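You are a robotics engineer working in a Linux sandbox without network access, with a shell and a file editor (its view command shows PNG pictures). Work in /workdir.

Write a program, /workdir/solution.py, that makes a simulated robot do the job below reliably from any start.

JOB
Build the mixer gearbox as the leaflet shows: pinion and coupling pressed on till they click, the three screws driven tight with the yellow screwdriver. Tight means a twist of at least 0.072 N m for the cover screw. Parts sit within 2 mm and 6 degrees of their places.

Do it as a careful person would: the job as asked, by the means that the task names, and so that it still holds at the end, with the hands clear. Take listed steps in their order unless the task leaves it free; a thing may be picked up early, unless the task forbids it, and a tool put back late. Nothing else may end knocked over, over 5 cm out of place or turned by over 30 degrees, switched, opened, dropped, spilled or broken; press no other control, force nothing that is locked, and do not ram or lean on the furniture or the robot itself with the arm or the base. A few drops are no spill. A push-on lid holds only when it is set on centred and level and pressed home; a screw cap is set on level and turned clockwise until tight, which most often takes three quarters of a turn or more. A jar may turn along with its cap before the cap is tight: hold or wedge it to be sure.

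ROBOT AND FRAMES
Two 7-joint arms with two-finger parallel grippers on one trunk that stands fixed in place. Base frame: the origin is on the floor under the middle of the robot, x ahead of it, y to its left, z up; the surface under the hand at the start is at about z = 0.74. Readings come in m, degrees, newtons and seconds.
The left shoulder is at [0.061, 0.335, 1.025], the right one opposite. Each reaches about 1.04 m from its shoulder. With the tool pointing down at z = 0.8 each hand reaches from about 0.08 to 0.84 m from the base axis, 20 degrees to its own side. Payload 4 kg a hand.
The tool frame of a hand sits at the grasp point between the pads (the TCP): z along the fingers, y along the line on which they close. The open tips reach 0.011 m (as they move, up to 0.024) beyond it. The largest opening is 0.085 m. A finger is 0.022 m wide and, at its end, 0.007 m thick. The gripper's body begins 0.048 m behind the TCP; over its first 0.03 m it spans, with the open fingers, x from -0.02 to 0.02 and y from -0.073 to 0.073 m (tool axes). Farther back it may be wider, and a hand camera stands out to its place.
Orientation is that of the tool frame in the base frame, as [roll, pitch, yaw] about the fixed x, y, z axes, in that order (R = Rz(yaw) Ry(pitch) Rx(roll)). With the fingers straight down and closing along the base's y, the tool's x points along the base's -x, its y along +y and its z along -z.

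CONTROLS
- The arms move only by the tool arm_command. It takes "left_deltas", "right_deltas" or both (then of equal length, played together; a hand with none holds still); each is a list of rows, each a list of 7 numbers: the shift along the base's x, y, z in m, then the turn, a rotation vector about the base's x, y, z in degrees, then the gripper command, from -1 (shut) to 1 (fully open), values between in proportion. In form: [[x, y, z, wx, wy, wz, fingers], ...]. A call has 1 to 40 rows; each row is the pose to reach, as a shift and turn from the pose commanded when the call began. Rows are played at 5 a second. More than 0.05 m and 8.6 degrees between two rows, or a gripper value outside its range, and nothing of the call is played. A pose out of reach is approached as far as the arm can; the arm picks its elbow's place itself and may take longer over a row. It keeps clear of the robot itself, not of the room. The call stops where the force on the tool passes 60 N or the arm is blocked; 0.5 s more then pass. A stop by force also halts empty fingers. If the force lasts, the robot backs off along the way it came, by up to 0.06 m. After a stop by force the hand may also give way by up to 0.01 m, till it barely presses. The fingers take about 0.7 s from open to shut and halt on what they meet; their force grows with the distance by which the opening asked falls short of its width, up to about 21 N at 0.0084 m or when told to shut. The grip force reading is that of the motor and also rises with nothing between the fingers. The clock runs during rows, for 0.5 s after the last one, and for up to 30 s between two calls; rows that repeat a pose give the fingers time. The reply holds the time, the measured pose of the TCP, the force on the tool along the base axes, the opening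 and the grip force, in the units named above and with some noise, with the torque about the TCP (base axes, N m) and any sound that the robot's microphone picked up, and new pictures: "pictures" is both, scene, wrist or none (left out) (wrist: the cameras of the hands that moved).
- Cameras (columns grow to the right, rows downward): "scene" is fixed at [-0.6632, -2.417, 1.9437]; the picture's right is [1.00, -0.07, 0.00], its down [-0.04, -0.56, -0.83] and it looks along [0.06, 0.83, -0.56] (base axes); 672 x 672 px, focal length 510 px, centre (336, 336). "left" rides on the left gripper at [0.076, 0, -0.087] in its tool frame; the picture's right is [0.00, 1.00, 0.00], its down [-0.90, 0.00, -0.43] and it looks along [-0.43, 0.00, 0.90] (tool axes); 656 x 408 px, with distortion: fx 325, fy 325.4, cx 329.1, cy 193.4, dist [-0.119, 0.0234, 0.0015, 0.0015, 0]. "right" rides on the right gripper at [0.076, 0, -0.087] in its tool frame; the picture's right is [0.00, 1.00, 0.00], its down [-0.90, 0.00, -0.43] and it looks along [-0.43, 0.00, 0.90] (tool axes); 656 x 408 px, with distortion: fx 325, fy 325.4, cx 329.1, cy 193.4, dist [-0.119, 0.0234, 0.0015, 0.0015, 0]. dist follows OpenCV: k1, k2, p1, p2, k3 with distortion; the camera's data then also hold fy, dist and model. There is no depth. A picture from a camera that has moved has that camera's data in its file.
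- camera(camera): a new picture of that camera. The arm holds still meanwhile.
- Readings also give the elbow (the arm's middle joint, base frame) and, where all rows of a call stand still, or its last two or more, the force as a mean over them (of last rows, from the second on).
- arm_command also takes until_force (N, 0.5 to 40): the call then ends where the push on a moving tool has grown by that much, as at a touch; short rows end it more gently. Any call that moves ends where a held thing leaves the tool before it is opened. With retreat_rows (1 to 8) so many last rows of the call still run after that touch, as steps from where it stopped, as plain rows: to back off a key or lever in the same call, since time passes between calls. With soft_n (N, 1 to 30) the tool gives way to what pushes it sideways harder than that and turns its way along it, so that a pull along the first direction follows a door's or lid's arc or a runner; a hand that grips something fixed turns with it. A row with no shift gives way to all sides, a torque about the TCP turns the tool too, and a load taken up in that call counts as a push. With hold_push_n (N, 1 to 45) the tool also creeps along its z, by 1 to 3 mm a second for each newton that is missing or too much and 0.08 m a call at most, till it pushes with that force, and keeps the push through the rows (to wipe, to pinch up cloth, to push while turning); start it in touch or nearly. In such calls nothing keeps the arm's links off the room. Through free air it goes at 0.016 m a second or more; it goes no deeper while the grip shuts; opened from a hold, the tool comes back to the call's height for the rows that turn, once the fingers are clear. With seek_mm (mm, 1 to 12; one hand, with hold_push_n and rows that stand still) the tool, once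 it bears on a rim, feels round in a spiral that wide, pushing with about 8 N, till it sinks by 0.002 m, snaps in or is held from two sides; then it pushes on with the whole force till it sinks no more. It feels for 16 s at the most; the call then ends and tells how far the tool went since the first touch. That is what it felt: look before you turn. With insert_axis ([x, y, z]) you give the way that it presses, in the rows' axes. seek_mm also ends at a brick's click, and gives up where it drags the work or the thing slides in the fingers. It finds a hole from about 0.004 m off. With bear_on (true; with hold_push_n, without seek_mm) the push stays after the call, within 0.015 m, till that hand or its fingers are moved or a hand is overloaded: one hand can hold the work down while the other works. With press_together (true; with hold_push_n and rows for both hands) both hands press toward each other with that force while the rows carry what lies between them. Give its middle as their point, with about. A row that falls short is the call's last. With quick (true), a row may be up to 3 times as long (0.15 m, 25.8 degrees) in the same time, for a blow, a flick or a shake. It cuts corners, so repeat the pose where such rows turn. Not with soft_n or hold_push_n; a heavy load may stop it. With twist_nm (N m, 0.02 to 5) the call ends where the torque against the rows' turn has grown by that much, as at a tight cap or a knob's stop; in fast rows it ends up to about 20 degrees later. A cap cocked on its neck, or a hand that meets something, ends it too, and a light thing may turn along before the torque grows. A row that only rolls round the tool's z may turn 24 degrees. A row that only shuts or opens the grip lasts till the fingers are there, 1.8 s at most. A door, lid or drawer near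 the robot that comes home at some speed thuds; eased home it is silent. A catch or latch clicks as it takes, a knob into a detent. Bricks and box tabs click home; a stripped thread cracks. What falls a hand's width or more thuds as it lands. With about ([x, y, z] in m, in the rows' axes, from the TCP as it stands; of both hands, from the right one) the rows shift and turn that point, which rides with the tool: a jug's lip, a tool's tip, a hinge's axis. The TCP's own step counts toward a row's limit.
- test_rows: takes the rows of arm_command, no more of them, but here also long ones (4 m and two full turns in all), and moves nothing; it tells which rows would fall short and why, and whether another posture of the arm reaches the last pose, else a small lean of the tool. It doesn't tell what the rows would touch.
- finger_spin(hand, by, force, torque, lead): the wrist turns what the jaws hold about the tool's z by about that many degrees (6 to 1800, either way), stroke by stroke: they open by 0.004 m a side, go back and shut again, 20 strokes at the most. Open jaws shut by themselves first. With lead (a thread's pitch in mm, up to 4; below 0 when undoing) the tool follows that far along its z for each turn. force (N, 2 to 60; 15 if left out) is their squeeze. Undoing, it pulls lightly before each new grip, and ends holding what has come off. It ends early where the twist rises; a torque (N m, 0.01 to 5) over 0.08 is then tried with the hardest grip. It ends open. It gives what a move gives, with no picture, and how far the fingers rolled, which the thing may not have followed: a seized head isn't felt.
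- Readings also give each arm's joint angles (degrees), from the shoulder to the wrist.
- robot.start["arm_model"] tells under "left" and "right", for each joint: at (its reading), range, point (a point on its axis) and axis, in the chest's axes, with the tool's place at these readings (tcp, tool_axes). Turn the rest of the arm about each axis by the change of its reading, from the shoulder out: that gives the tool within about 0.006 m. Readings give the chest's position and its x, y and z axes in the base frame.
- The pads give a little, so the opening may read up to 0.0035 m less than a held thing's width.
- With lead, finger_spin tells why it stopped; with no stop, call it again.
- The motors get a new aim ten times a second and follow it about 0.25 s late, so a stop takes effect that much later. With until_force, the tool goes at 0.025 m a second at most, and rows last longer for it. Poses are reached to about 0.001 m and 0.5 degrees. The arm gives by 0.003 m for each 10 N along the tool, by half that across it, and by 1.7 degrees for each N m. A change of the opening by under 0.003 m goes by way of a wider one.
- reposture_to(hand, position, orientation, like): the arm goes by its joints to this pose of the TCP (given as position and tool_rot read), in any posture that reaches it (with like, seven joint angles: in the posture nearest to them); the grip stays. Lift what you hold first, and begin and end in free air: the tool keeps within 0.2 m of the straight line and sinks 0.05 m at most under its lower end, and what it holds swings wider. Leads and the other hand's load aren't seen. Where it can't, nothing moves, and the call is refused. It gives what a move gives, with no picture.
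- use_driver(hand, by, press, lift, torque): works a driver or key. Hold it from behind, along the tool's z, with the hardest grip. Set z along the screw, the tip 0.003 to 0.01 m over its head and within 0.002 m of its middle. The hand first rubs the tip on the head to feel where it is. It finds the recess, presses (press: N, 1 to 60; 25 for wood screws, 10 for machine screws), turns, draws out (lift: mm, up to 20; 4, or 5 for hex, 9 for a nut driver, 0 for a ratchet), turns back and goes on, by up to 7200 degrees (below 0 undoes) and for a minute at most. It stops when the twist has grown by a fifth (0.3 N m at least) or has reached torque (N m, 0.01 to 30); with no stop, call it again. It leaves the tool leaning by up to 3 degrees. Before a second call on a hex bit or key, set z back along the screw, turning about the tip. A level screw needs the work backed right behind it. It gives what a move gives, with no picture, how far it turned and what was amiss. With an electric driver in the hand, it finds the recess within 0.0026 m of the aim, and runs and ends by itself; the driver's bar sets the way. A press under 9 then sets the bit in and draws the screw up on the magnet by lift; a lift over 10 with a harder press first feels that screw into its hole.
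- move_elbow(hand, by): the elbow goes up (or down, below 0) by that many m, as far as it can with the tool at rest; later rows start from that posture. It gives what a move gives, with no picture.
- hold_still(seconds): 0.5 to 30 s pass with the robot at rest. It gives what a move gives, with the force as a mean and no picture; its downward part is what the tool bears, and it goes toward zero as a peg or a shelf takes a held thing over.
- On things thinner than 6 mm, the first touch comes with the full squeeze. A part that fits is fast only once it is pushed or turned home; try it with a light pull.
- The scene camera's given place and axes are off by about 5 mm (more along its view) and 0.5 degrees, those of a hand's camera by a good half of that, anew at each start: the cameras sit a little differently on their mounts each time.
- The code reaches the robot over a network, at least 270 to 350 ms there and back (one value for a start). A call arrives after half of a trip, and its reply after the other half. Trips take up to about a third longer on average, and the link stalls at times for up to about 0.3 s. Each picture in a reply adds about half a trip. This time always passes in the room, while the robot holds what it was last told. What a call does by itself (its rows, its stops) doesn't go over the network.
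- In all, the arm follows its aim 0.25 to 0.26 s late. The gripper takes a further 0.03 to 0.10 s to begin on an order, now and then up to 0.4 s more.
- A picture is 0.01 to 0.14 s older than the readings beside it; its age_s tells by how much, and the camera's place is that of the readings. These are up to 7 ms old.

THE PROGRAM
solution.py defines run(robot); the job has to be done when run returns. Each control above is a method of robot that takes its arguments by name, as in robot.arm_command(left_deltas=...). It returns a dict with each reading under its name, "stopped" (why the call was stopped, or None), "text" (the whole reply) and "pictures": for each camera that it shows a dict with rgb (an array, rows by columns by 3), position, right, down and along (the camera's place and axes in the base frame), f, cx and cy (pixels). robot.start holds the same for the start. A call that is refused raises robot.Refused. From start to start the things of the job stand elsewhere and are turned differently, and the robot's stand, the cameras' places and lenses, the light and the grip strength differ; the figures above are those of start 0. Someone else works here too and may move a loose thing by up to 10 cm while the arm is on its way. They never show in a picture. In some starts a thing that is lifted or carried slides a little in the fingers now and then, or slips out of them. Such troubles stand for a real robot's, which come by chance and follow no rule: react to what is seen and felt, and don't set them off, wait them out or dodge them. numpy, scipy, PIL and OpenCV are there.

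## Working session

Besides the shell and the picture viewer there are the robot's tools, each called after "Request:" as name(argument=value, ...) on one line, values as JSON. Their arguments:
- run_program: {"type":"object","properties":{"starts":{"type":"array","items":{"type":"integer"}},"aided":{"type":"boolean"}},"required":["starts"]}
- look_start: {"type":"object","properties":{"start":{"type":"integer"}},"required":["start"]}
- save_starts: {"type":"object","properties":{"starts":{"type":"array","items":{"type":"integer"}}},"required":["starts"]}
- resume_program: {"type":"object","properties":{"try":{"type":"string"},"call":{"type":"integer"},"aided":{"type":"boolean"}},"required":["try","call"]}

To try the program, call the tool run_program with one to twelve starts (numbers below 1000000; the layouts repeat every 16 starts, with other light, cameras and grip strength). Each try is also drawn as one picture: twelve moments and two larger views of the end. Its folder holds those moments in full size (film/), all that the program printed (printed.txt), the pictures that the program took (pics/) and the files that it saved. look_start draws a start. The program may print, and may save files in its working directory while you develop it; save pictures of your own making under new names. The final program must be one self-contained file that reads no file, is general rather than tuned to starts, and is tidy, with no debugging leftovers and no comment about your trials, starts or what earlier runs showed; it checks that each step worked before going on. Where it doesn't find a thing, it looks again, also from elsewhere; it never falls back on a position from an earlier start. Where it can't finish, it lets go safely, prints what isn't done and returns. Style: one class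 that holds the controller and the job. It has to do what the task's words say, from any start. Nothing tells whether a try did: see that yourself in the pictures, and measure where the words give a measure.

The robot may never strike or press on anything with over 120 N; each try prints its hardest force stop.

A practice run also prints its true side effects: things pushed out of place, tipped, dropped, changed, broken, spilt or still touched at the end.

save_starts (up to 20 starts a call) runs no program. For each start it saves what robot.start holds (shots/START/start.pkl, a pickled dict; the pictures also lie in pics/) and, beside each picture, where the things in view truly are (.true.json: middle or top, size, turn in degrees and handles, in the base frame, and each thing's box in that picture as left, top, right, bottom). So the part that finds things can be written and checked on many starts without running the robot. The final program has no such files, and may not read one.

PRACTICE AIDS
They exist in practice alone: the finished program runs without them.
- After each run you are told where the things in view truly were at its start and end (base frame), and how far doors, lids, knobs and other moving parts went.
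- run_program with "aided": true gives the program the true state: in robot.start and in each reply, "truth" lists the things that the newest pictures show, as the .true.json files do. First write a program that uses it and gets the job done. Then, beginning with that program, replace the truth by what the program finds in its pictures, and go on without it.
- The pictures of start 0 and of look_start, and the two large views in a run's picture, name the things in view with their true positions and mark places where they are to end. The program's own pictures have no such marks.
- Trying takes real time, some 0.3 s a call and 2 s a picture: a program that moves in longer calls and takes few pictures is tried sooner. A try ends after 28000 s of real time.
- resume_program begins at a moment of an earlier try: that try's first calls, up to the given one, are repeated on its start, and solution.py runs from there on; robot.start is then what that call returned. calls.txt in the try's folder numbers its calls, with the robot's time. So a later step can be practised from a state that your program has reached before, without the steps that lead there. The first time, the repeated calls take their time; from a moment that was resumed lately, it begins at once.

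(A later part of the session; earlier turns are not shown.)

```bash
cd /workdir; for s in 48 50 51 63; do echo == $s; W=210 /tmp/L 029 $s | grep -E 'DROP|TUCK|!!|near case|searched|studied|SLANT|examine|MOUNTED|set down|END|stock' | cut -c1-260; done
```

```text
== 48
stock cover(0,-235)t3_29 river(-130,-266)t86_15 gear(-172,285)13 gear(-147,11)14 gear(-57,326)17 aring(-210,74)17 inion(-71,-82)8 bush(94,-54)9 bush(69,28)7 pling(-176,153)12 screw(-124,65)6 screw(119,-204)5 sc
 near case: short bush [68.7 28.3 5.4] tilt 0
 near case: brass pinion [-72.3 -82.7 9.4] tilt 0
 !! grasp #34 v17: the fingers did not close on the pinion
stock cover(0,-235)t3_29 river(-130,-266)t86_15 gear(-172,285)13 gear(-147,11)14 gear(-57,326)17 aring(-210,74)17 bush(94,-54)9 bush(69,28)7 pling(-176,153)12 screw(-124,65)6 screw(119,-204)5 screw(125,-139)4 i
 near case: short bush [68.7 28.3 5.4] tilt 0
MOUNTED pinion t191 rt316 #63
DROP white gear f0.75 [-37.4 20.2 135. ]
 !! mount #76 v28: dropped on purpose
 examine v31 white gear m0.08 e-0.8 False fit-goal [-3.9 2.2 8.4] goal-truth err [37.3 1.7 1.4] tilt 0/0
stock cover(0,-235)t3_29 river(-130,-266)t86_15 gear(-172,285)13 gear(-57,326)17 aring(-210,74)17 bush(94,-54)9 bush(69,28)7 pling(-176,153)12 screw(-124,65)6 screw(119,-204)5 screw(125,-139)4 gear(-20,5)t167_3
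 near case: white gear [-37.3 20.3 63.4] tilt 0
 near case: short bush [68.7 28.3 5.4] tilt 0
 studied v42 white gear at [-20.8 5.2 10.3] was e3.5 t167: m0.14 e1.2 err [ 5. -4.9 -43.4] tilt 36/0 REJECTED
stock cover(0,-235)t3_34 river(-130,-266)t86_12 gear(-171,285)12 gear(-56,326)15 aring(-209,74)16 bush(94,-54)7 bush(69,28)7 pling(-175,153)12 screw(-124,65)6 screw(120,-203)4 screw(125,-139)3
 near case: white gear [-37.3 20.3 63.4] tilt 0
 near case: short bush [68.7 28.3 5.4] tilt 0
stock cover(0,-235)t3_37 river(-130,-267)t86_14 gear(-172,285)15 gear(-207,71)t44_3 gear(-57,326)16 bush(94,-55)8 bush(69,28)7 pling(-176,153)7 screw(-125,65)6 screw(120,-204)5 screw(125,-139)5
 near case: white gear [-37.3 20.3 63.4] tilt 0
 near case: short bush [68.7 28.3 5.4] tilt 0
 studied v61 white gear at [-207.1 71.8 9.3] was e3.4 t44: None REJECTED
stock cover(0,-235)t3_30 river(-130,-265)t86_13 gear(-171,285)11 gear(-56,325)14 aring(-209,74)18 bush(94,-54)6 bush(69,28)6 pling(-175,153)12 screw(-124,65)6 screw(120,-204)5 screw(125,-139)4 screw(79,-264)t96
 near case: white gear [-37.3 20.3 63.4] tilt 0
 near case: short bush [68.7 28.3 5.4] tilt 0
 searched case v79 white gear ['[-37.2 19.7 62.8] m0.54 e16.8 t0'] ground []
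 studied v82 white gear at [-37.2 19.7 62.8] was e16.8 t0: m0.58 e18.1 err [-0.5 -0.8 -1. ] tilt 0/0 
MOUNTED white gear t591 rt821 #184
MOUNTED blue gear t651 rt908 #206
MOUNTED black gear t701 rt967 #229
MOUNTED long bush t760 rt1045 #252
MOUNTED short bush t832 rt1144 #276
MOUNTED bearing t901 rt1237 #301
 studied v97 cover at [ 0.7 -235.3 18.2] was e29.8 t3: m0.67 e33.5 err [ 1.1 -0.6 -0.9] tilt 3/3 
MOUNTED cover t990 rt1331 #338
MOUNTED screw t1071 rt1448 #372
DROP screw f0.95 [ 38.3 -65.8 136.4]
 !! mount #387 v104: dropped on purpose
 examine v107 screw m0.17 e1.4 False fit-goal [ 0.2 -0.1 -2.1] goal-truth err [-32.7 18.2 93.3] tilt 0/80
stock river(-130,-265)t86_13 pling(-175,153)12 screw(125,-139)4 screw(8,-267)t83_3 screw(-130,-268)t83_3
 near case: cover screw [ 66.7 -87.7 3.4] tilt 80
 searched case v125 screw ['[-17.7 -81.3 105.4] m0.26 e4.0 t0', '[-122.2 -250.5 28.1] m0.29 e3.5 t73', '[ 3.4 -39. 112.6] m0.22 e3.2 t0'] ground ['[ 125.8 -139.3 8.6] m0.37 e3.8', '[ 69. -89.5 3.9] m0.29 e3.9']
 studied v128 screw at [ 125.8 -139.3 8.6] was e3.8 t0: m0.58 e10.7 err [ 0.6 -0.6 -0.7] tilt 0/0 
MOUNTED screw t1329 rt1800 #464
 studied v133 screw at [ 69. -89.5 3.9] was e3.9 t80: m0.38 e5.5 err [ 0.5 -0.4 0.3] tilt 81/80 
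 set down r103/0 [495.4 -11.8 780.3]
stock river(-130,-265)t86_13 pling(-175,153)12 screw(-152,-4)t81_3 screw(4,-185)t88_3 screw(4,-267)t84_3 screw(66,-185)t81_2
 studied v145 screw at [-152.6 -4.5 3.7] was e3.5 t81: m0.43 e7.0 err [ 0.8 -1.2 0.6] tilt 78/80 
 studied v149 screw at [-151.4 -5.9 4. ] was e7.0 t78: m0.41 e6.5 err [ 0.8 -0.9 0.5] tilt 80/80 
DROP screw f0.62 [-84.3 -49.1 142.2]
 !! mount #530 v150: dropped on purpose
 examine v153 screw m0.12 e0.5 False fit-goal [ 0.1 -0.1 6.8] goal-truth err [-67.7 0.2 -0.7] tilt 0/0
stock river(-130,-265)t86_13 pling(-175,153)12 screw(-141,-42)t82_4 screw(66,-185)t84_2 screw(8,-266)t87_2
 studied v164 screw at [-142. -42.7 3.5] was e4.2 t82: m0.45 e7.3 err [ 0.7 -0.3 0.9] tilt 76/80 
 examine v168 screw m0.50 e7.4 True fit-goal [ 0.6 0.4 -0.2] goal-truth err [ 0.3 -0.8 -0.7] tilt 0/0
MOUNTED screw t1722 rt2346 #597
stock river(-130,-265)t86_13 pling(-175,153)12
DROP coupling f0.93 [-11.8 -33.8 137.5]
 !! mount #615 v178: dropped on purpose
 examine v181 coupling m0.18 e2.6 False fit-goal [-2.3 1.4 4. ] goal-truth err [ 16.3 -14.3 1.4] tilt 0/0
stock river(-130,-265)t86_13
 near case: drive coupling [-16.3 -31.7 107.4] tilt 0
 searched case v199 coupling ['[-13.3 -32.4 107.7] m0.61 e20.0 t0'] ground []
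 studied v202 coupling at [-13.3 -32.4 107.7] was e20.0 t0: m0.58 e15.9 err [ 2.8 -0.8 -0.1] tilt 0/0 
MOUNTED coupling t1959 rt2651 #689
END t1966 rt2657
== 50
stock cover(59,-227)36 river(-130,-266)t86_14 gear(-156,192)15 gear(-205,29)t25_12 gear(74,290)15 aring(-44,-359)23 inion(10,348)8 bush(82,236)10 bush(-71,-110)11 pling(-184,-189)14 screw(-152,-116)7 screw(-159
MOUNTED pinion t143 rt268 #44
 studied v20 white gear at [-205.1 29.8 3.1] was e12.1 t25: m0.45 e13.2 err [-0. 0.9 0.4] tilt 24/24 
 set down r155/0 [581.9 -97.4 788.8]
stock cover(59,-227)36 river(-130,-266)t86_14 gear(-156,192)15 gear(74,290)15 aring(-44,-359)23 bush(82,236)10 bush(-71,-110)11 pling(-184,-189)14 screw(-152,-116)7 screw(-159,-8)6 screw(121,-14)5 gear(-109,-46
MOUNTED white gear t298 rt437 #98
DROP blue gear f0.87 [-25.6 9. 143.4]
 !! mount #111 v33: dropped on purpose
 examine v36 blue gear m0.10 e0.1 False fit-goal [ 1.7 0.7 34.3] goal-truth err [ 30. -23. 3.] tilt 0/2
stock cover(59,-227)36 river(-130,-266)t86_14 gear(74,290)15 aring(-44,-359)23 bush(82,236)10 bush(-71,-110)11 pling(-184,-189)14 screw(-152,-116)7 screw(-159,-8)6 screw(121,-14)5
 near case: blue gear [-30. 13. 66.2] tilt 2
 searched case v54 blue gear ['[-29.8 13.8 66.9] m0.50 e15.7 t0'] ground []
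 studied v57 blue gear at [-29.8 13.8 66.9] was e15.7 t0: m0.48 e15.4 err [-0.6 1.1 0.6] tilt 0/2 
MOUNTED blue gear t516 rt661 #186
MOUNTED black gear t572 rt728 #207
DROP long bush f0.88 [ 24. 48.2 138.5]
 !! mount #221 v63: dropped on purpose
 examine v66 long bush m0.25 e3.4 False fit-goal [2. 0.7 4.9] goal-truth err [-24. -26. 20.5] tilt 0/0
stock cover(59,-227)36 river(-130,-266)t86_14 aring(-44,-359)23 bush(-71,-110)11 pling(-184,-189)14 screw(-152,-116)7 screw(-159,-8)6 screw(121,-14)5
 near case: long bush [24. 48. 62.2] tilt 0
 searched case v84 long bush ['[24.2 49.6 62.9] m0.63 e10.4 t0'] ground []
 studied v87 long bush at [24.2 49.6 62.9] was e10.4 t0: m0.73 e13.8 err [-0.1 0.7 0.6] tilt 0/0 
MOUNTED long bush t808 rt977 #303
MOUNTED short bush t872 rt1051 #327
MOUNTED bearing t934 rt1130 #353
 studied v96 cover at [ 59.9 -227.2 17.8] was e36.3 t0: m0.71 e35.4 err [-0. 0.7 0.5] tilt 0/0 
MOUNTED cover t1019 rt1225 #391
DROP screw f0.82 [-14.1 37.8 134.1]
 !! mount #405 v100: dropped on purpose
 examine v103 screw m0.17 e1.3 False fit-goal [ 0.1 -0.1 6.7] goal-truth err [ 4. 41. -2.6] tilt 0/80
stock river(-130,-266)t86_14 pling(-184,-189)14 screw(-159,-8)6 screw(121,-14)5 screw(4,-186)t88_4 screw(7,-267)t85_4 screw(65,-185)t83_3
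 near case: cover screw [-4. 34. 99.2] tilt 80
DROP screw f0.98 [-12.1 60.8 136.5]
 !! mount #435 v113: dropped on purpose
 examine v116 screw m0.19 e1.7 False fit-goal [-0.7 -0.3 6.2] goal-truth err [11. 10. -2.6] tilt 0/80
stock river(-130,-266)t86_14 pling(-184,-189)14 screw(121,-14)5 screw(7,-267)t85_4 screw(4,-194)t87_4
 near case: cover screw [-11. 65. 99.2] tilt 80
 near case: cover screw [-4. 34. 99.2] tilt 80
MOUNTED screw t1270 rt1543 #477
 studied v129 screw at [ 4.1 -194.4 3.7] was e3.8 t87: m0.26 e3.4 err [ 15.4 -259.1 -95.9] tilt 81/80 REJECTED
 studied v132 screw at [ 7.8 -267.5 3.6] was e3.8 t85: m0.26 e3.4 err [ 15.4 -339.6 -95.8] tilt 81/80 REJECTED
stock river(-130,-266)t86_14 pling(-184,-189)14 screw(7,-267)t88_2
 near case: cover screw [-11. 66. 99.2] tilt 80
 near case: cover screw [-4. 35. 99.2] tilt 80
 searched case v150 screw ['[ -3.7 35.9 100. ] m0.56 e9.2 t77', '[-11.5 73.6 105.3] m0.31 e5.1 t0', '[ 36. -94.4 100.2] m0.29 e4.5 t92'] ground ['[31.8 57.1 3.7] m0.48 e3.0', '[ 61.2 -266.5 3.4] m0.27 e2.9', '[
 studied v153 screw at [ -3.7 35.9 100. ] was e9.2 t77: m0.57 e9.9 err [0.4 0.6 0.4] tilt 75/80 
 set down r156/10 [552.5 -6. 783. ]
stock river(-130,-266)t86_14 pling(-184,-189)14 screw(-139,43)t80_6 screw(65,-185)t82_3
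 near case: cover screw [-12. 65. 99.2] tilt 80
 searched case v172 screw ['[-9.5 78.7 99.9] m0.32 e5.0 t83', '[-13. 62.6 98.7] m0.33 e4.7 t85', '[-28.3 -85.4 105.1] m0.26 e4.2 t0'] ground ['[-139.1 43.5 3.8] m0.45 e5.6', '[10.9 76.9 3.6] m0.26 e2.7', '[33.1
 studied v175 screw at [-139.1 43.5 3.8] was e5.6 t80: m0.46 e7.6 err [0.3 1.4 1.9] tilt 77/80 
 examine v179 screw m0.57 e8.9 True fit-goal [-0.3 0. -0.7] goal-truth err [-0.1 0.4 0.4] tilt 0/0
MOUNTED screw t1768 rt2234 #637
stock river(-130,-266)t86_14 pling(-184,-189)14 screw(4,-267)t86_3 screw(61,-185)t83_3
 near case: cover screw [-9. 62. 99.2] tilt 80
 studied v190 screw at [ 4.2 -267.4 3.7] was e3.5 t86: m0.25 e3.2 err [ 13.5 -328.8 -95.8] tilt 82/80 REJECTED
 studied v193 screw at [ 61.5 -185.3 3.4] was e2.9 t83: m0.28 e3.8 err [ 70.2 -250.5 -94.9] tilt 93/80 REJECTED
stock river(-131,-267)t86_11 pling(-184,-189)13 screw(7,-187)t84_3 screw(-48,58)t81_2 screw(31,-204)t107_2 screw(-180,-202)t84_2
 near case: cover screw [-9. 62. 99.2] tilt 80
 studied v204 screw at [ 8. -187. 3.5] was e3.0 t84: m0.34 e5.0 err [ 13.1 -251. -95.4] tilt 80/80 REJECTED
 studied v207 screw at [-48.4 58.3 3.7] was e2.4 t81: m0.23 e1.8 ? REJECTED
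 studied v210 screw at [ 31.9 -204.8 6.4] was e2.4 t107: m0.14 e0.9 ? REJECTED
 studied v213 screw at [-180.1 -202.8 3.5] was e2.3 t84: None REJECTED
stock river(-130,-266)t86_13 pling(-184,-189)11 screw(7,-193)t83_4 screw(-39,53)t89_3 screw(52,-256)t97_3 screw(65,-194)t87_3 screw(37,-256)t96_3
 studied v224 screw at [ 7.7 -193.4 3.5] was e4.0 t83: m0.28 e3.7 ? REJECTED
 studied v227 screw at [-39.9 53.8 3.9] was e2.9 t89: m0.25 e2.9 err [-35.5 3.2 -94.3] tilt 99/80 REJECTED
 studied v230 screw at [ 52.2 -256.7 5.1] was e2.8 t97: m0.32 e4.6 err [ 27.5 -196.8 -92.2] tilt 90/0 REJECTED
 studied v233 screw at [ 65.7 -194. 3.7] was e2.7 t87: m0.32 e4.6 err [ 27.2 -123.9 -92. ] tilt 93/0 REJECTED
 studied v236 screw at [ 37.2 -256.7 4.9] was e2.6 t96: m0.20 e2.1 err [ -9.1 -188.1 -92.7] tilt 84/0 REJECTED
stock river(-130,-266)t86_11 pling(-183,-189)14 screw(8,-186)t85_3 screw(64,-205)t108_3 screw(8,-257)t95_3
 near case: cover screw [-9. 62. 99.2] tilt 80
 searched case v254 screw ['[ -3.3 76.5 113.9] m0.34 e5.7 t0', '[-10. 58.8 98.8] m0.34 e4.9 t86', '[ 35.8 -75.6 109.1] m0.30 e4.5 t88'] ground []
 studied v257 screw at [ -3.3 76.5 113.9] was e5.7 t0: m0.32 e4.7 err [ 3.7 6.5 14.7] tilt 0/80 REJECTED
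 studied v260 screw at [-10. 58.8 98.8] was e4.9 t86: m0.57 e9.9 err [0. 0. 0.4] tilt 81/80 
 set down l284/-10 [545.8 1.1 783. ]
stock river(-130,-266)t86_11 pling(-183,-189)14 screw(-142,55)t76_5 screw(-125,58)5 screw(-117,20)t97_4 screw(-134,-28)t96_3 screw(-162,-58)t85_3
 studied v272 screw at [-142.9 55.2 4.3] was e5.3 t76: m0.48 e8.0 err [ 0.4 0.4 -2. ] tilt 76/80 
 !! fetch #839 v272: there is no way to grip the screw
stock river(-130,-266)t86_11 pling(-183,-189)14 screw(-125,58)5 screw(-117,20)t97_4
MOUNTED screw t2575 rt3281 #871
MOUNTED coupling t2622 rt3353 #890
END t2629 rt3359
== 51
stock cover(62,-243)32 river(-129,-266)t86_14 gear(33,149)17 gear(-135,277)15 gear(72,235)15 aring(-135,108)23 inion(-57,160)8 bush(-68,111)10 bush(-106,326)7 pling(105,-23)14 screw(-179,36)6 screw(107,18)5 scr
MOUNTED pinion t132 rt276 #41
 !! grasp #50 v18: the fingers did not close on the white gear
stock cover(62,-243)32 river(-129,-266)t86_14 gear(33,149)17 gear(72,235)15 aring(-135,108)23 bush(-68,111)10 bush(-106,326)7 pling(105,-23)14 screw(-179,36)6 screw(107,18)5 screw(-180,7)5 gear(-129,206)15
MOUNTED white gear t238 rt394 #81
MOUNTED blue gear t302 rt479 #108
DROP black gear f0.85 [ 12.9 -9.5 156.2]
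 !! mount #121 v32: dropped on purpose
 examine v35 black gear m0.08 e-0.7 False fit-goal [ 1.6 -1.9 23.3] goal-truth err [-168.4 -59.2 71.2] tilt 0/44
stock cover(62,-243)32 river(-129,-266)t86_14 aring(-135,108)23 bush(-68,111)10 bush(-106,326)7 pling(105,-23)14 screw(-179,36)6 screw(-180,7)5 screw(115,26)t78_4 screw(158,23)t89_3 screw(46,-181)t86_2 screw(-7
 searched case v53 black gear [] ground ['[162.5 15.4 7.3] m0.23 e4.9']
 studied v56 black gear at [162.5 15.4 7.3] was e4.9 t136: None REJECTED
stock cover(62,-243)36 river(-129,-267)t86_11 gear(155,10)t35_3 aring(-135,107)24 bush(-68,110)10 bush(-106,326)8 pling(105,-23)11 screw(-179,36)6 screw(-180,8)5 screw(114,25)t81_5 screw(38,-185)t87_2 screw(-42
 studied v67 black gear at [155.8 10.8 22.9] was e2.7 t35: None REJECTED
stock cover(62,-243)36 river(-129,-266)t86_13 aring(-136,108)23 bush(-69,111)9 bush(-106,326)8 pling(105,-22)14 screw(114,26)t76_5 screw(-180,7)4 screw(-180,36)4 screw(158,22)t88_3
stock cover(62,-242)31 river(-130,-266)t86_11 gear(152,9)t18_3 aring(-135,107)19 bush(-68,110)10 bush(-106,325)6 pling(105,-23)11 screw(-179,36)6 screw(-180,7)5 screw(114,25)t84_5 screw(38,-185)t77_2
 searched case v93 black gear [] ground ['[162.4 15. 7.4] m0.24 e5.3']
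 studied v96 black gear at [162.4 15. 7.4] was e5.3 t137: None REJECTED
stock cover(62,-243)36 river(-130,-266)t86_13 gear(156,10)t132_4 aring(-135,108)13 bush(-69,111)9 bush(-107,326)6 pling(105,-23)13 screw(-180,36)5 screw(-180,7)5 screw(114,26)t78_4
 studied v107 black gear at [156.2 10.3 19.6] was e4.3 t132: None REJECTED
 !! mount #254 v107: the black gear was not found
END t860 rt1199
== 63
stock cover(35,-230)34 river(-130,-266)t86_16 gear(-175,188)15 gear(-40,208)12 gear(-168,97)19 aring(-87,105)19 inion(-96,-118)9 bush(27,318)5 bush(-90,191)6 pling(101,68)13 screw(59,-113)6 screw(-15,115)6 scre
MOUNTED pinion t142 rt278 #43
MOUNTED white gear t190 rt333 #62
 studied v23 blue gear at [-175.2 188.1 13.2] was e15.0 t0: m0.03 e-2.8 err [-42.9 -92.5 0.6] tilt 0/0 REJECTED
 !! relocate #75 v23: the blue gear is not where it was seen
stock cover(35,-230)34 river(-130,-266)t86_16 gear(-168,97)19 aring(-87,105)19 bush(27,318)5 bush(-90,191)6 pling(101,68)13 screw(59,-113)6 screw(-15,115)6 screw(121,-267)5 gear(-122,268)16
MOUNTED blue gear t306 rt459 #105
DROP black gear f0.83 [-36.5 -18.4 157.1]
 !! mount #118 v35: dropped on purpose
 examine v38 black gear m0.09 e-0.4 False fit-goal [ 2. -1.5 24.1] goal-truth err [ 32.7 -39.8 62.1] tilt 0/133
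stock cover(35,-230)34 river(-130,-266)t86_16 aring(-87,105)19 bush(27,318)5 bush(-90,191)6 pling(101,68)13 screw(59,-113)6 screw(-15,115)6 screw(121,-267)5 gear(-31,-5)t136_6
 near case: black gear [-32.7 -6.2 19.6] tilt 133
 studied v49 black gear at [-31.5 -5.3 21.1] was e5.9 t136: m0.46 e6.2 err [-0.8 -3.6 0.8] tilt 133/133 
 !! fetch #141 v49: there is no way to grip the black gear
 examine v52 black gear m0.09 e-0.4 False fit-goal [ 2.2 -2. 22.1] goal-truth err [ 32.7 -39.8 62.1] tilt 0/133
stock cover(35,-230)34 river(-130,-266)t86_16 aring(-87,105)19 bush(27,318)5 bush(-90,191)6 pling(101,68)13 screw(59,-113)6 screw(-15,115)6 screw(121,-267)5 gear(-31,-5)t135_6
 near case: black gear [-32.7 -6.2 19.6] tilt 133
 studied v63 black gear at [-31.4 -5.4 21. ] was e5.9 t135: m0.20 e2.0 err [ -4.5 -14.1 5.3] tilt 46/133 REJECTED
stock cover(35,-230)36 river(-130,-266)t86_11 gear(-30,-4)t136_4 aring(-86,105)19 bush(27,318)6 bush(-90,191)6 pling(100,68)11 screw(59,-113)6 screw(-15,115)6 screw(121,-267)6 screw(-42,54)t86_2
 near case: black gear [-32.7 -6.2 19.6] tilt 133
 studied v74 black gear at [-31. -5. 21.] was e3.9 t136: m0.21 e2.1 err [ -6.3 -10.9 7. ] tilt 54/133 REJECTED
stock cover(35,-230)36 river(-130,-266)t86_14 gear(-31,-5)t134_5 aring(-87,105)20 bush(27,318)5 bush(-90,191)7 pling(101,68)13 screw(59,-113)6 screw(-14,115)6 screw(121,-267)4
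 near case: black gear [-32.7 -6.2 19.6] tilt 133
 studied v85 black gear at [-31.6 -5.3 20.8] was e5.2 t134: m0.50 e7.0 err [-0.3 -3. 0.7] tilt 133/133 
 !! fetch #188 v85: there is no way to grip the black gear
 examine v88 black gear m0.10 e-0.1 False fit-goal [ 2.1 -1.4 23.6] goal-truth err [ 32.7 -39.8 62.1] tilt 0/133
stock cover(35,-230)36 river(-130,-266)t86_14 aring(-87,105)20 bush(27,318)5 bush(-90,191)7 pling(101,68)13 screw(59,-113)6 screw(-14,115)6 screw(121,-267)4 gear(-31,-5)t135_7
 near case: black gear [-32.7 -6.2 19.6] tilt 133
 studied v99 black gear at [-31.4 -5.3 20.9] was e6.7 t135: m0.50 e6.9 err [-0.7 -4. 0.7] tilt 133/133 
 !! fetch #211 v99: there is no way to grip the black gear
 examine v102 black gear m0.09 e-0.4 False fit-goal [ 1.5 -2.7 19.5] goal-truth err [ 32.7 -39.8 62.1] tilt 0/133
stock cover(35,-230)36 river(-130,-266)t86_14 aring(-87,105)20 bush(27,318)5 bush(-90,191)7 pling(101,68)13 screw(59,-113)6 screw(-14,115)6 screw(121,-267)4 gear(-31,-5)t135_6
 near case: black gear [-32.7 -6.2 19.6] tilt 133
 studied v113 black gear at [-31.5 -5.1 21. ] was e6.2 t135: m0.30 e3.2 err [3.5 0.9 2.5] tilt 123/133 
 !! fetch #234 v113: there is no way to grip the black gear
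 examine v116 black gear m0.09 e-0.4 False fit-goal [ 1.3 -3.2 17.6] goal-truth err [ 32.7 -39.8 62.1] tilt 0/133
stock cover(35,-230)36 river(-130,-266)t86_14 aring(-87,105)20 bush(27,318)5 bush(-90,191)7 pling(101,68)13 screw(59,-113)6 screw(-14,115)6 screw(121,-267)4 gear(-31,-5)t136_6
 near case: black gear [-32.7 -6.2 19.6] tilt 133
 studied v127 black gear at [-31.4 -5.4 21.1] was e6.1 t136: m0.32 e3.5 err [ 2.9 -0.1 1.6] tilt 124/133 
 !! fetch #257 v127: there is no way to grip the black gear
 examine v130 black gear m0.09 e-0.3 False fit-goal [ 2.4 -2. 21.3] goal-truth err [ 32.7 -39.8 62.1] tilt 0/133
stock cover(35,-230)36 river(-130,-266)t86_14 aring(-87,105)20 bush(27,318)5 bush(-90,191)7 pling(101,68)13 screw(59,-113)6 screw(-14,115)6 screw(121,-267)4 gear(-31,-5)t136_6
 near case: black gear [-32.7 -6.2 19.6] tilt 133
 studied v141 black gear at [-31.3 -5.1 21.1] was e6.1 t136: m0.31 e3.3 err [3.6 1.4 2. ] tilt 123/133 
 !! fetch #280 v141: there is no way to grip the black gear
 examine v144 black gear m0.09 e-0.5 False fit-goal [ 2. -1.4 24.1] goal-truth err [ 32.7 -39.8 62.1] tilt 0/133
stock cover(35,-230)36 river(-130,-266)t86_14 aring(-87,105)20 bush(27,318)5 bush(-90,191)7 pling(101,68)13 screw(59,-113)6 screw(-14,115)6 screw(121,-267)4 gear(-31,-5)t135_6
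 near case: black gear [-32.7 -6.2 19.6] tilt 133
 studied v155 black gear at [-31.4 -5.2 20.9] was e6.4 t135: m0.35 e4.1 err [ 1.3 -1.3 1.2] tilt 129/133 
 !! fetch #303 v155: there is no way to grip the black gear
END t952 rt1206
```

```bash
cd /workdir; cat src/e_find.py; cat dev/off.py
```

```text
# ---------------------------------------------------------------- finding things

def covers(thing, points, margin):
    """Which of the points lie over or under the thing."""
    hull = cv2.convexHull(thing.placed(thing.shape.corners)[:, :2].astype(np.float32))[:, 0]
    normals = unit((np.roll(hull, -1, axis=0) - hull) @ [[0, -1], [1, 0]])
    return (points[..., :2] @ normals.T < (hull * normals).sum(1) + margin).all(-1)


def credible(thing, share=1.0):
    return thing is not None and thing.match > 0.3 * share and thing.evidence > 3.3 * share


def sighted(thing, view, reach, blockers=()):
    """The thing where the picture shows it, no farther than about reach from where it is thought to be."""
    return refine(slide(thing, [view], level_shifts(reach, 0.75 * MM), blockers), [view], blockers)


def best_views(views, point, blockers):
    """The three nearest views that show the point."""
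    showing = (view for view in views if view.sees(point) and not any(other.hides(point, view.place) for other in blockers))
    return sorted(showing, key=lambda view: np.linalg.norm(view.place - point))[:3]


def skyline(things, grid):
    """The height of the highest of the things over each point of a grid; 0 where there is none."""
    heights = np.zeros(grid.shape[:-1])
    for thing in things:
        corners = thing.placed(thing.shape.corners)
        low, high = corners.min(0), corners.max(0)
        near = (grid[..., 0] > low[0]) & (grid[..., 0] < high[0]) & (grid[..., 1] > low[1]) & (grid[..., 1] < high[1])
        heights[near] = np.maximum(heights[near], thing.tops(grid[near]))
    return heights


def unhidden(view, pixels, things):
    """Which of the pixels show neither the fingers nor one of these things."""
    clear = view.clear.copy()
    for thing in things:
        for outline, low, high in thing.shape.prisms:
            corners = thing.placed([(*xy, z) for xy in outline for z in (low, high)])
            cv2.fillConvexPoly(clear, cv2.convexHull(np.clip(view.project(corners), -2000, 2000).astype(np.int32)), 0)
    return lookup(cv2.erode(clear, np.ones((7, 7))), pixels) > 0.99


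def specks(tones, line):
    """How much each place differs from its surroundings along a line, so that edges of that direction don't count."""
    smooth, line = cv2.GaussianBlur(tones, (0, 0), 1.0), np.ones(line)
    return (cv2.morphologyEx(smooth, cv2.MORPH_CLOSE, line) - cv2.morphologyEx(smooth, cv2.MORPH_OPEN, line)) @ [1, 2, 1]


class Bench:
    """The board and the table, with the search for what lies on them."""
    TO_LEAFLET = 0.02
    TABLE_TONES = np.float32([0.45, 0, 0.01])

    def __init__(self, board, views):
        self.board, self.top = board, board.foot[2] + BOARD.height
        self.half = BOARD.corners[:, :2].max(0)
        corners = board.placed(BOARD.corners)
        self.edges = list(zip(corners, np.roll(corners, 2, axis=0)))
        ahead = -self.half[0] - np.arange(0.02, 0.15, MM)
        strip = board.placed(np.stack(np.broadcast_arrays(ahead[:, None], np.linspace(-0.35, 0.35, 50), 0.0), -1))
        light = sum(view.sees(strip) * np.sign(lookup(view.tones[..., 0], view.project(strip)) - 0.15) for view in views)
        self.table_edge = ahead[np.argmax(np.r_[light.sum(1)[:-1], -1] < 0)]
        table = self.area(0, 0.01)
        table = table[self.on_table(table, -0.01) & ~self.on_board(table, 0.02)]
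        tones = np.vstack([lookup(view.tones, view.project(table))[view.sees(table)] for view in views])
        self.tint = (np.median(tones, axis=0) - self.TABLE_TONES) * np.float32([0, 1, 1])
        for view in views:
            self.adopt(view)

    def adopt(self, view):
        """Tells a view what is known of the bench."""
        view.overlook(self.edges)
        view.tint = self.tint

    def on_board(self, points, margin=0.0):
        return (np.abs(self.board.local(points)[..., :2]) < self.half + margin).all(-1)

    def on_table(self, points, margin=0.0):
        """Which points are over the table, between its front edge and the leaflet."""
        ahead = self.board.local(points)[..., 0]
        return (ahead > self.table_edge - margin) & (ahead < self.half[0] + self.TO_LEAFLET + margin)

    def ground(self, points, margin=0.0):
        return self.top - BOARD.height * ~self.on_board(points, margin) - 0.03 * ~self.on_table(points, margin)

    def area(self, height, step):
        """A grid over the board and the table round it, at this height above them."""
        grid = level_grid(self.board.foot, bearing(self.board.axes[:, 0]), self.half + (0.06, 0.08), step)
        grid[..., 2] = self.top - BOARD.height * ~self.on_board(grid) + height
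        return grid

    def spots(self, shape, views, taken, count, perched):
        """The places whose colour and size suit the shape best: beside the things that are taken, or perched on them."""
        size = min(shape.radius, 0.035)
        step = max(size / 6, 1 * MM)
        grid = self.area(0, step)
        allowed = self.on_table(grid)
        if perched:
            heights = skyline(taken, grid)
            allowed, grid[..., 2] = heights > 0, np.maximum(grid[..., 2], heights)
            taken = [thing for thing in taken if thing.shape.colour == shape.colour and thing.shape is not CASE]
        grid[..., 2] += min(0.75 * shape.height, 0.02)
        total, weights = np.zeros((2, *grid.shape[:2]), np.float32)
        for view in views:
            pixels, rays = view.project(grid), grid - view.place
            backed = self.on_table(grid + rays * (self.board.foot[2] - grid[..., 2:]) / rays[..., 2:], -2 * MM)
            clear = unhidden(view, pixels, taken)
            if shape is SCREW:
                white = cv2.dilate(cv2.blur(lookup(view.colour('white'), pixels), (3, 3)), np.ones((9, 9)))
                tones = lookup(view.tones, pixels)
                at_ends = abs(self.board.local(grid)[..., 1]) > self.half[1] - 0.015
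                patch = np.minimum(np.where(at_ends, specks(tones, (19, 1)), specks(tones, (1, 19))), 0.3)
                clear = clear * (allowed if perched else backed * ramp(white, 0.6, 0.3))
            else:
                patch = lookup(view.colour(shape.colour), pixels) * np.where(backed, 1, 0.15).astype(np.float32)
            weight = clear * (0.3 / np.linalg.norm(rays, axis=-1)) ** 6
            total, weights = total + weight * patch, weights + weight
        response = cv2.GaussianBlur(total / (weights + 0.05), (0, 0), 0.6 * size / step)
        response *= allowed | (not perched)
        peaks = (response == maximum_filter(response, round(3 * size / step))) & (response > 0.04) & allowed
        return [grid[peaks][i] for i in np.argsort(-response[peaks])[:count] if response[peaks][i] > 0.4 * response.max()]

    def gap(self, thing, margin=0.0):
        corners = thing.placed(thing.shape.corners)
        return (corners[:, 2] - self.ground(corners, margin)).min()

    def bears(self, thing):
        """Whether the thing rests on the board or the table, neither floating nor sunk in."""
        return self.gap(thing, 3 * MM) < 4 * MM and self.gap(thing, -3 * MM) > -4 * MM and self.on_table(thing.middle, 5 * MM)

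    def perched(self, thing):
        return self.gap(thing, 3 * MM) > 4 * MM

    def grounded(self, thing, views, blockers):
        """The leaning or lying thing fitted anew so that it touches the ground."""
        for _ in range(2):
            gap = self.gap(thing, -3 * MM)
            if abs(gap) < 4 * MM:
                thing = refine(replace(thing.moved(-gap * UP), slack=(0.1 * MM, 2)), views, blockers, 1.5 * MM)
        return thing

    def levels(self, spot, reach, blockers, perched):
        """The heights of the surfaces near the spot on which something there may rest."""
        if not perched:
            return set(self.top - BOARD.height * ~self.on_board(spot + level_shifts(reach, reach)))
        heights = skyline(blockers, spot + level_shifts(reach, reach / 5))
        return set(np.round(heights[abs(heights + 0.01 - spot[2]) < 0.03] / 0.002) * 0.002)

    def locate(self, shape, spot, views, blockers, perched=False):
        """The pose near the spot, upright, leaning or lying, in which the shape explains the pictures best."""
        if shape in (COVER, DRIVER):
            return (self.locate_cover if shape is COVER else self.locate_driver)(spot, views, blockers)
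        reach = 8 * MM + 0.3 * shape.radius
        shifts = level_shifts(reach, max(1.2 * MM, 2 * shape.grain))
        levels, slack = self.levels(spot, reach, blockers, perched), (1 * MM, 0.01) if perched else Thing.slack
        spins = range(0, 120, 20) if shape.flats else [0]
        upright = [Thing(shape, np.array([*spot[:2], z]), turn(UP, spin), slack) for z in levels for spin in spins]
        fallen = []
        for tilt in shape.tilts:
            for heading in range(0, 360, 30):
                axes = turn(UP, heading) @ turn([0, 1, 0], tilt) @ turn(UP, 60)
                thing = Thing(shape, spot - axes[:, 2] * shape.height / 2, axes, (2 * MM, 8))
                lowest = thing.placed(shape.corners)[:, 2].min()
                fallen += [thing.moved(UP * (z - lowest)) for z in levels]
        fits = []
        for guesses, favour in ((upright, 1.08), (fallen, 1.0)):
            for guess in strongest((slide(guess, views, shifts, blockers) for guess in guesses), 4):
                fit = refine(guess, views, blockers)
                if guesses is fallen:
                    fit = self.grounded(refine(slide(fit, views, shifts / 2, blockers), views, blockers), views, blockers)
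                if (self.perched(fit) if perched else self.bears(fit)) and not any(map(fit.clashes, blockers)):
                    fits.append(replace(fit, evidence=fit.evidence * (favour if guesses is upright or fit.tilt > 8 else 0.5)))
        return strongest(fits)

    def locate_cover(self, spot, views, blockers):
        foot = np.array([*spot[:2], max(self.top + 0.008, spot[2] - 0.01)])
        guesses = [Thing(COVER, foot, turn(UP, yaw), (5 * MM, 5)) for yaw in range(0, 360, 5)]
        rough = strongest((slide(guess, views, level_shifts(0.03, 0.003), blockers, 2.5 * MM) for guess in guesses), 2)
        tipped = [slide(guess.moved(0, turn(guess.axes[:, about], angle)), views, level_shifts(0.01, 0.002), blockers, 1.5 * MM)
                  for guess in rough for about, angle in ((0, 0), (0, -8), (0, 8), (1, -6), (1, 6))]
        return strongest(refine(refine(guess, views, blockers, 4 * MM), views, blockers) for guess in strongest(tipped, 4))

    def locate_driver(self, spot, views, blockers):
        guesses = [Thing(DRIVER, np.array([*spot[:2], self.top + 0.005]) - along * level(yaw),
                         turn(UP, yaw) @ turn([0, 1, 0], 86.2)) for yaw in range(0, 360, 6) for along in (0.114, 0.19)]
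        rough = strongest((slide(guess, views, level_shifts(0.01, 0.0025), blockers, 2 * MM) for guess in guesses), 3)
        return strongest(refine(refine(guess, views, blockers, 5 * MM), views, blockers) for guess in rough)

    def fixture(self, screw, views, blockers):
        """Whether what looks like a screw is a piece of the board: one of its flat screws, or something white."""
        if not views or self.perched(screw):
            return False
        stud = self.locate(STUD, screw.middle, views, blockers)
        line = screw.placed(np.outer(np.linspace(0.1, 0.9, 6), SCREW.height * UP))
        white = median_low(lookup(view.colour('white'), view.project(line)).mean() for view in views)
        return white > 0.2 or stud is not None and stud.evidence > 1.3 * screw.evidence

    def find(self, wanted, views, fixed, perched=False):
        """Those of the wanted shapes that the pictures show or hint at; screws are faint, so every likely one is given."""
        found, likely = [], partial(credible, share=0.7)
        for kind in KINDS:
            shapes, taken = [shape for shape in kind if shape in wanted], fixed + found
            if not shapes:
                continue
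            spots = self.spots(shapes[0], views, taken, 16 if SCREW in kind else len(shapes) + 2, perched)
            fits = [[self.locate(shape, spot, best_views(views, spot, taken), taken, perched) for spot in spots] for shape in shapes]
            if SCREW in kind:
                for fit in strongest(filter(likely, fits[0]), len(spots) + 1):
                    twin = any(covers(other, fit.middle, 2 * MM) for other in found)
                    if not twin and not self.fixture(fit, best_views(views, fit.middle, taken), taken):
                        found.append(fit)
            else:
                table = np.array([[fit.evidence if fit else 0 for fit in row] for row in fits]).reshape(len(shapes), -1)
                found += filter(likely, (fits[row][column] for row, column in zip(*linear_sum_assignment(-table))))
        return found

    def clutter(self, views, things):
        """The places of the white pegs, rails and holders that are fixed to the board."""
        grid = self.area(0.009, MM)
        total, weights = np.zeros((2, *grid.shape[:2]))
        for view in views:
            pixels = view.project(grid)
            weight = unhidden(view, pixels, things) * (0.3 / np.linalg.norm(grid - view.place, axis=-1)) ** 6
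            total, weights = total + weight * lookup(view.colour('white'), pixels), weights + weight
        return grid[(total > 0.3 * weights + 0.02) & self.on_board(grid, -8 * MM)]


def fit_on_seat(goal, travel, views, blockers):
    """The part fitted to the pictures anywhere on its way down to its goal."""
    spins = range(0, 120, 20) if goal.shape is COUPLING else [0]
    guesses = [replace(goal.moved(rise * UP, turn(UP, spin)), slack=(2 * MM, 5 if goal.shape is COVER else 0.01))
               for rise in np.arange(0, travel + 2 * MM, 3 * MM) for spin in spins]
    fits = (refine(refine(guess, views, blockers, 2.5 * MM), views, blockers) for guess in guesses)
    return strongest(fit for fit in fits if fit.foot[2] > goal.foot[2] - 2.5 * MM)


def post_holes(case):
    return case.placed(np.insert(POSTS, 2, POST_TOP, axis=1) * MM)


def fit_case(case, views, search, mounts=()):
    """The case fitted to the holes in its posts, or None. The given camera mounts are adjusted along with it."""
    sightings = [(view, index, pixel) for view in views
                 for index, pixel in find_holes(view, post_holes(case), 2.6 * MM, search).items()]
    sure = np.r_[[search, search, 1 * MM if mounts else 0.05 * MM, 100 * search],
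                 np.tile([2.5 * MM, 2.5 * MM, 4 * MM, *np.radians([0.3] * 3)], len(mounts))]

    def trial(values):
        for mount, part in zip(mounts, (values * sure)[4:].reshape(-1, 6)):
            mount[:] = part
        return case.moved((values * sure)[:3], turn(UP, (values * sure)[3]))

    def misses(values):
        holes = post_holes(trial(values))
        return np.array([view.project(holes[index]) - pixel for view, index, pixel in sightings]).reshape(-1, 2)

    values = np.zeros(len(sure))
    for limit in (4, 1.3, 1.3):
        values = least_squares(lambda v: np.r_[misses(v).ravel() / 0.35, v], values, loss='soft_l1', f_scale=2).x
        sightings = [sighting for sighting, miss in zip(sightings, misses(values)) if np.hypot(*miss) < limit]
    enough = len(sightings) >= (18 if mounts else 3) and len({index for _, index, _ in sightings}) == 3
    return replace(trial(values), evidence=len(sightings)) if enough else None


import sys,glob,pickle,json,os
src=''.join(open(f).read() for f in sorted(glob.glob('/workdir/src/[a-z]_*.py')))
exec(compile(src,'/workdir/src_all.py','exec')); open('/workdir/src_all.py','w').write(src)
from PIL import Image
np.set_printoptions(precision=4,suppress=True,linewidth=170)
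def loadrun(d,pat='*',mounts=None):
    mounts=mounts or {h:np.zeros(6) for h in HANDS}; out=[]
    for f in sorted(glob.glob(f'{d}/v_*_{pat}.pkl')):
        k=pickle.load(open(f,'rb')); h=k['hand']; v=View(k['pic'],mounts[h],k['read'][h+'_grip_width']); v.hand=h; v.name=os.path.basename(f)[2:-4]; v.read=k['read']; out.append(v)
    return out,mounts
def things(d): return json.load(open(d+'/things.json'))
def mont(ims,cols,f='/tmp/a.png'):
    h=max(i.shape[0] for i in ims); w=max(i.shape[1] for i in ims); W=np.zeros((h*-(-len(ims)//cols),w*cols,3),np.uint8)
    for k,i in enumerate(ims): W[k//cols*h:k//cols*h+i.shape[0],k%cols*w:k%cols*w+i.shape[1]]=i if i.ndim==3 else i[...,None]
    Image.fromarray(W).save(f)
CASES=[(.64,0),(.59,.05),(.69,-.05),(.64,-.1),(.59,0),(.59,0),(.69,-.1),(.59,.1),(.49,-.05),(.54,0),(.49,.05),(.64,-.05),(.64,-.05),(.59,-.1),(.69,0),(.69,-.1)]
SH={'brass pinion':PINION,'white gear':WHITE_GEAR,'blue gear':BLUE_GEAR,'black gear':BLACK_GEAR,'long bush':LONG_BUSH,'short bush':SHORT_BUSH,'ball bearing':BEARING,'drive coupling':COUPLING,'cover screw':SCREW,'gearbox cover':COVER}
def draw(view,things,centre=None,half=None,size=240,blockers=(),text=None):
    if not isinstance(things,(list,tuple)): things=[things]
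    t=things[0]; centre=t.middle if centre is None else centre; half=half or max(t.shape.radius,t.shape.height/2)*1.5+.004
    c=view.project(centre); h=half*view.scale(centre); k=size/2/h
    im=cv2.warpAffine(view.rgb,np.array([[k,0,size/2-k*c[0]],[0,k,size/2-k*c[1]]]),(size,size),flags=cv2.INTER_CUBIC)
    for t in things:
        for p in (t.outline(view,blockers)[1]-c)*k+size/2: cv2.circle(im,tuple(np.round(p*4).astype(int)),3,(255,0,0),-1,cv2.LINE_AA,2)
    if text: cv2.putText(im,text,(2,12),0,.42,(255,255,0),1)
    return im
def loadcal(s,run='020'):
    d=f'/workdir/runs/{run}_start{s}'; x,m=pickle.load(open(d+'/cal.pkl','rb')); return d,x,m,loadrun(d,'*',m)[0]
NAME={s.name:s for k in KINDS for s in k}; NAME['case']=CASE
def unpk(t): return None if t is None else Thing(NAME[t[0]],t[1],t[2],t[3])
def lv(d,n,mounts=None):
    f=glob.glob(f'{d}/v_{n:03d}_*.pkl')[0]; k=pickle.load(open(f,'rb')); h=k['hand']; v=View(k['pic'],mounts[h] if mounts else k['mount'],k['read'][h+'_grip_width']); v.hand=h; v.read=k['read']; v.name=os.path.basename(f)[2:-4]
    v.case=unpk(k['case']); v.loose=[unpk(t) for t in k['loose']]; v.mounted=[unpk(t) for t in k['mounted']]; v.held=unpk(k['held']); return v
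def lastmounts(d):
    if glob.glob(f"{d}/v_017_*.pkl"):
        m={}
        for f in sorted(glob.glob(f"{d}/v_*.pkl"))[16:]:
            k=pickle.load(open(f,"rb")); m.setdefault(k["hand"],k["mount"])
            if len(m)==2: return m
    m={}
    for f in sorted(glob.glob(f'{d}/v_*.pkl'))[::-1]:
        k=pickle.load(open(f,'rb')); m.setdefault(k['hand'],k['mount'])
        if len(m)==2: return m
def full(v,things=()):
    im=v.rgb.copy()
    for t in things:
        for p in t.outline(v)[1]: cv2.circle(im,tuple(np.round(p*4).astype(int)),2,(255,0,0),-1,cv2.LINE_AA,2)
    cv2.putText(im,v.name,(2,12),0,.45,(255,255,0),1); return im
def benchof(d):
    m=lastmounts(d); sv=[lv(d,i,m) for i in range(3,11)]; case=lv(d,17).case
    return sv,case,Bench(refine(Thing(BOARD,case.foot-[.0256,0,.014],np.eye(3)),sv,[case],4*MM),sv)
```

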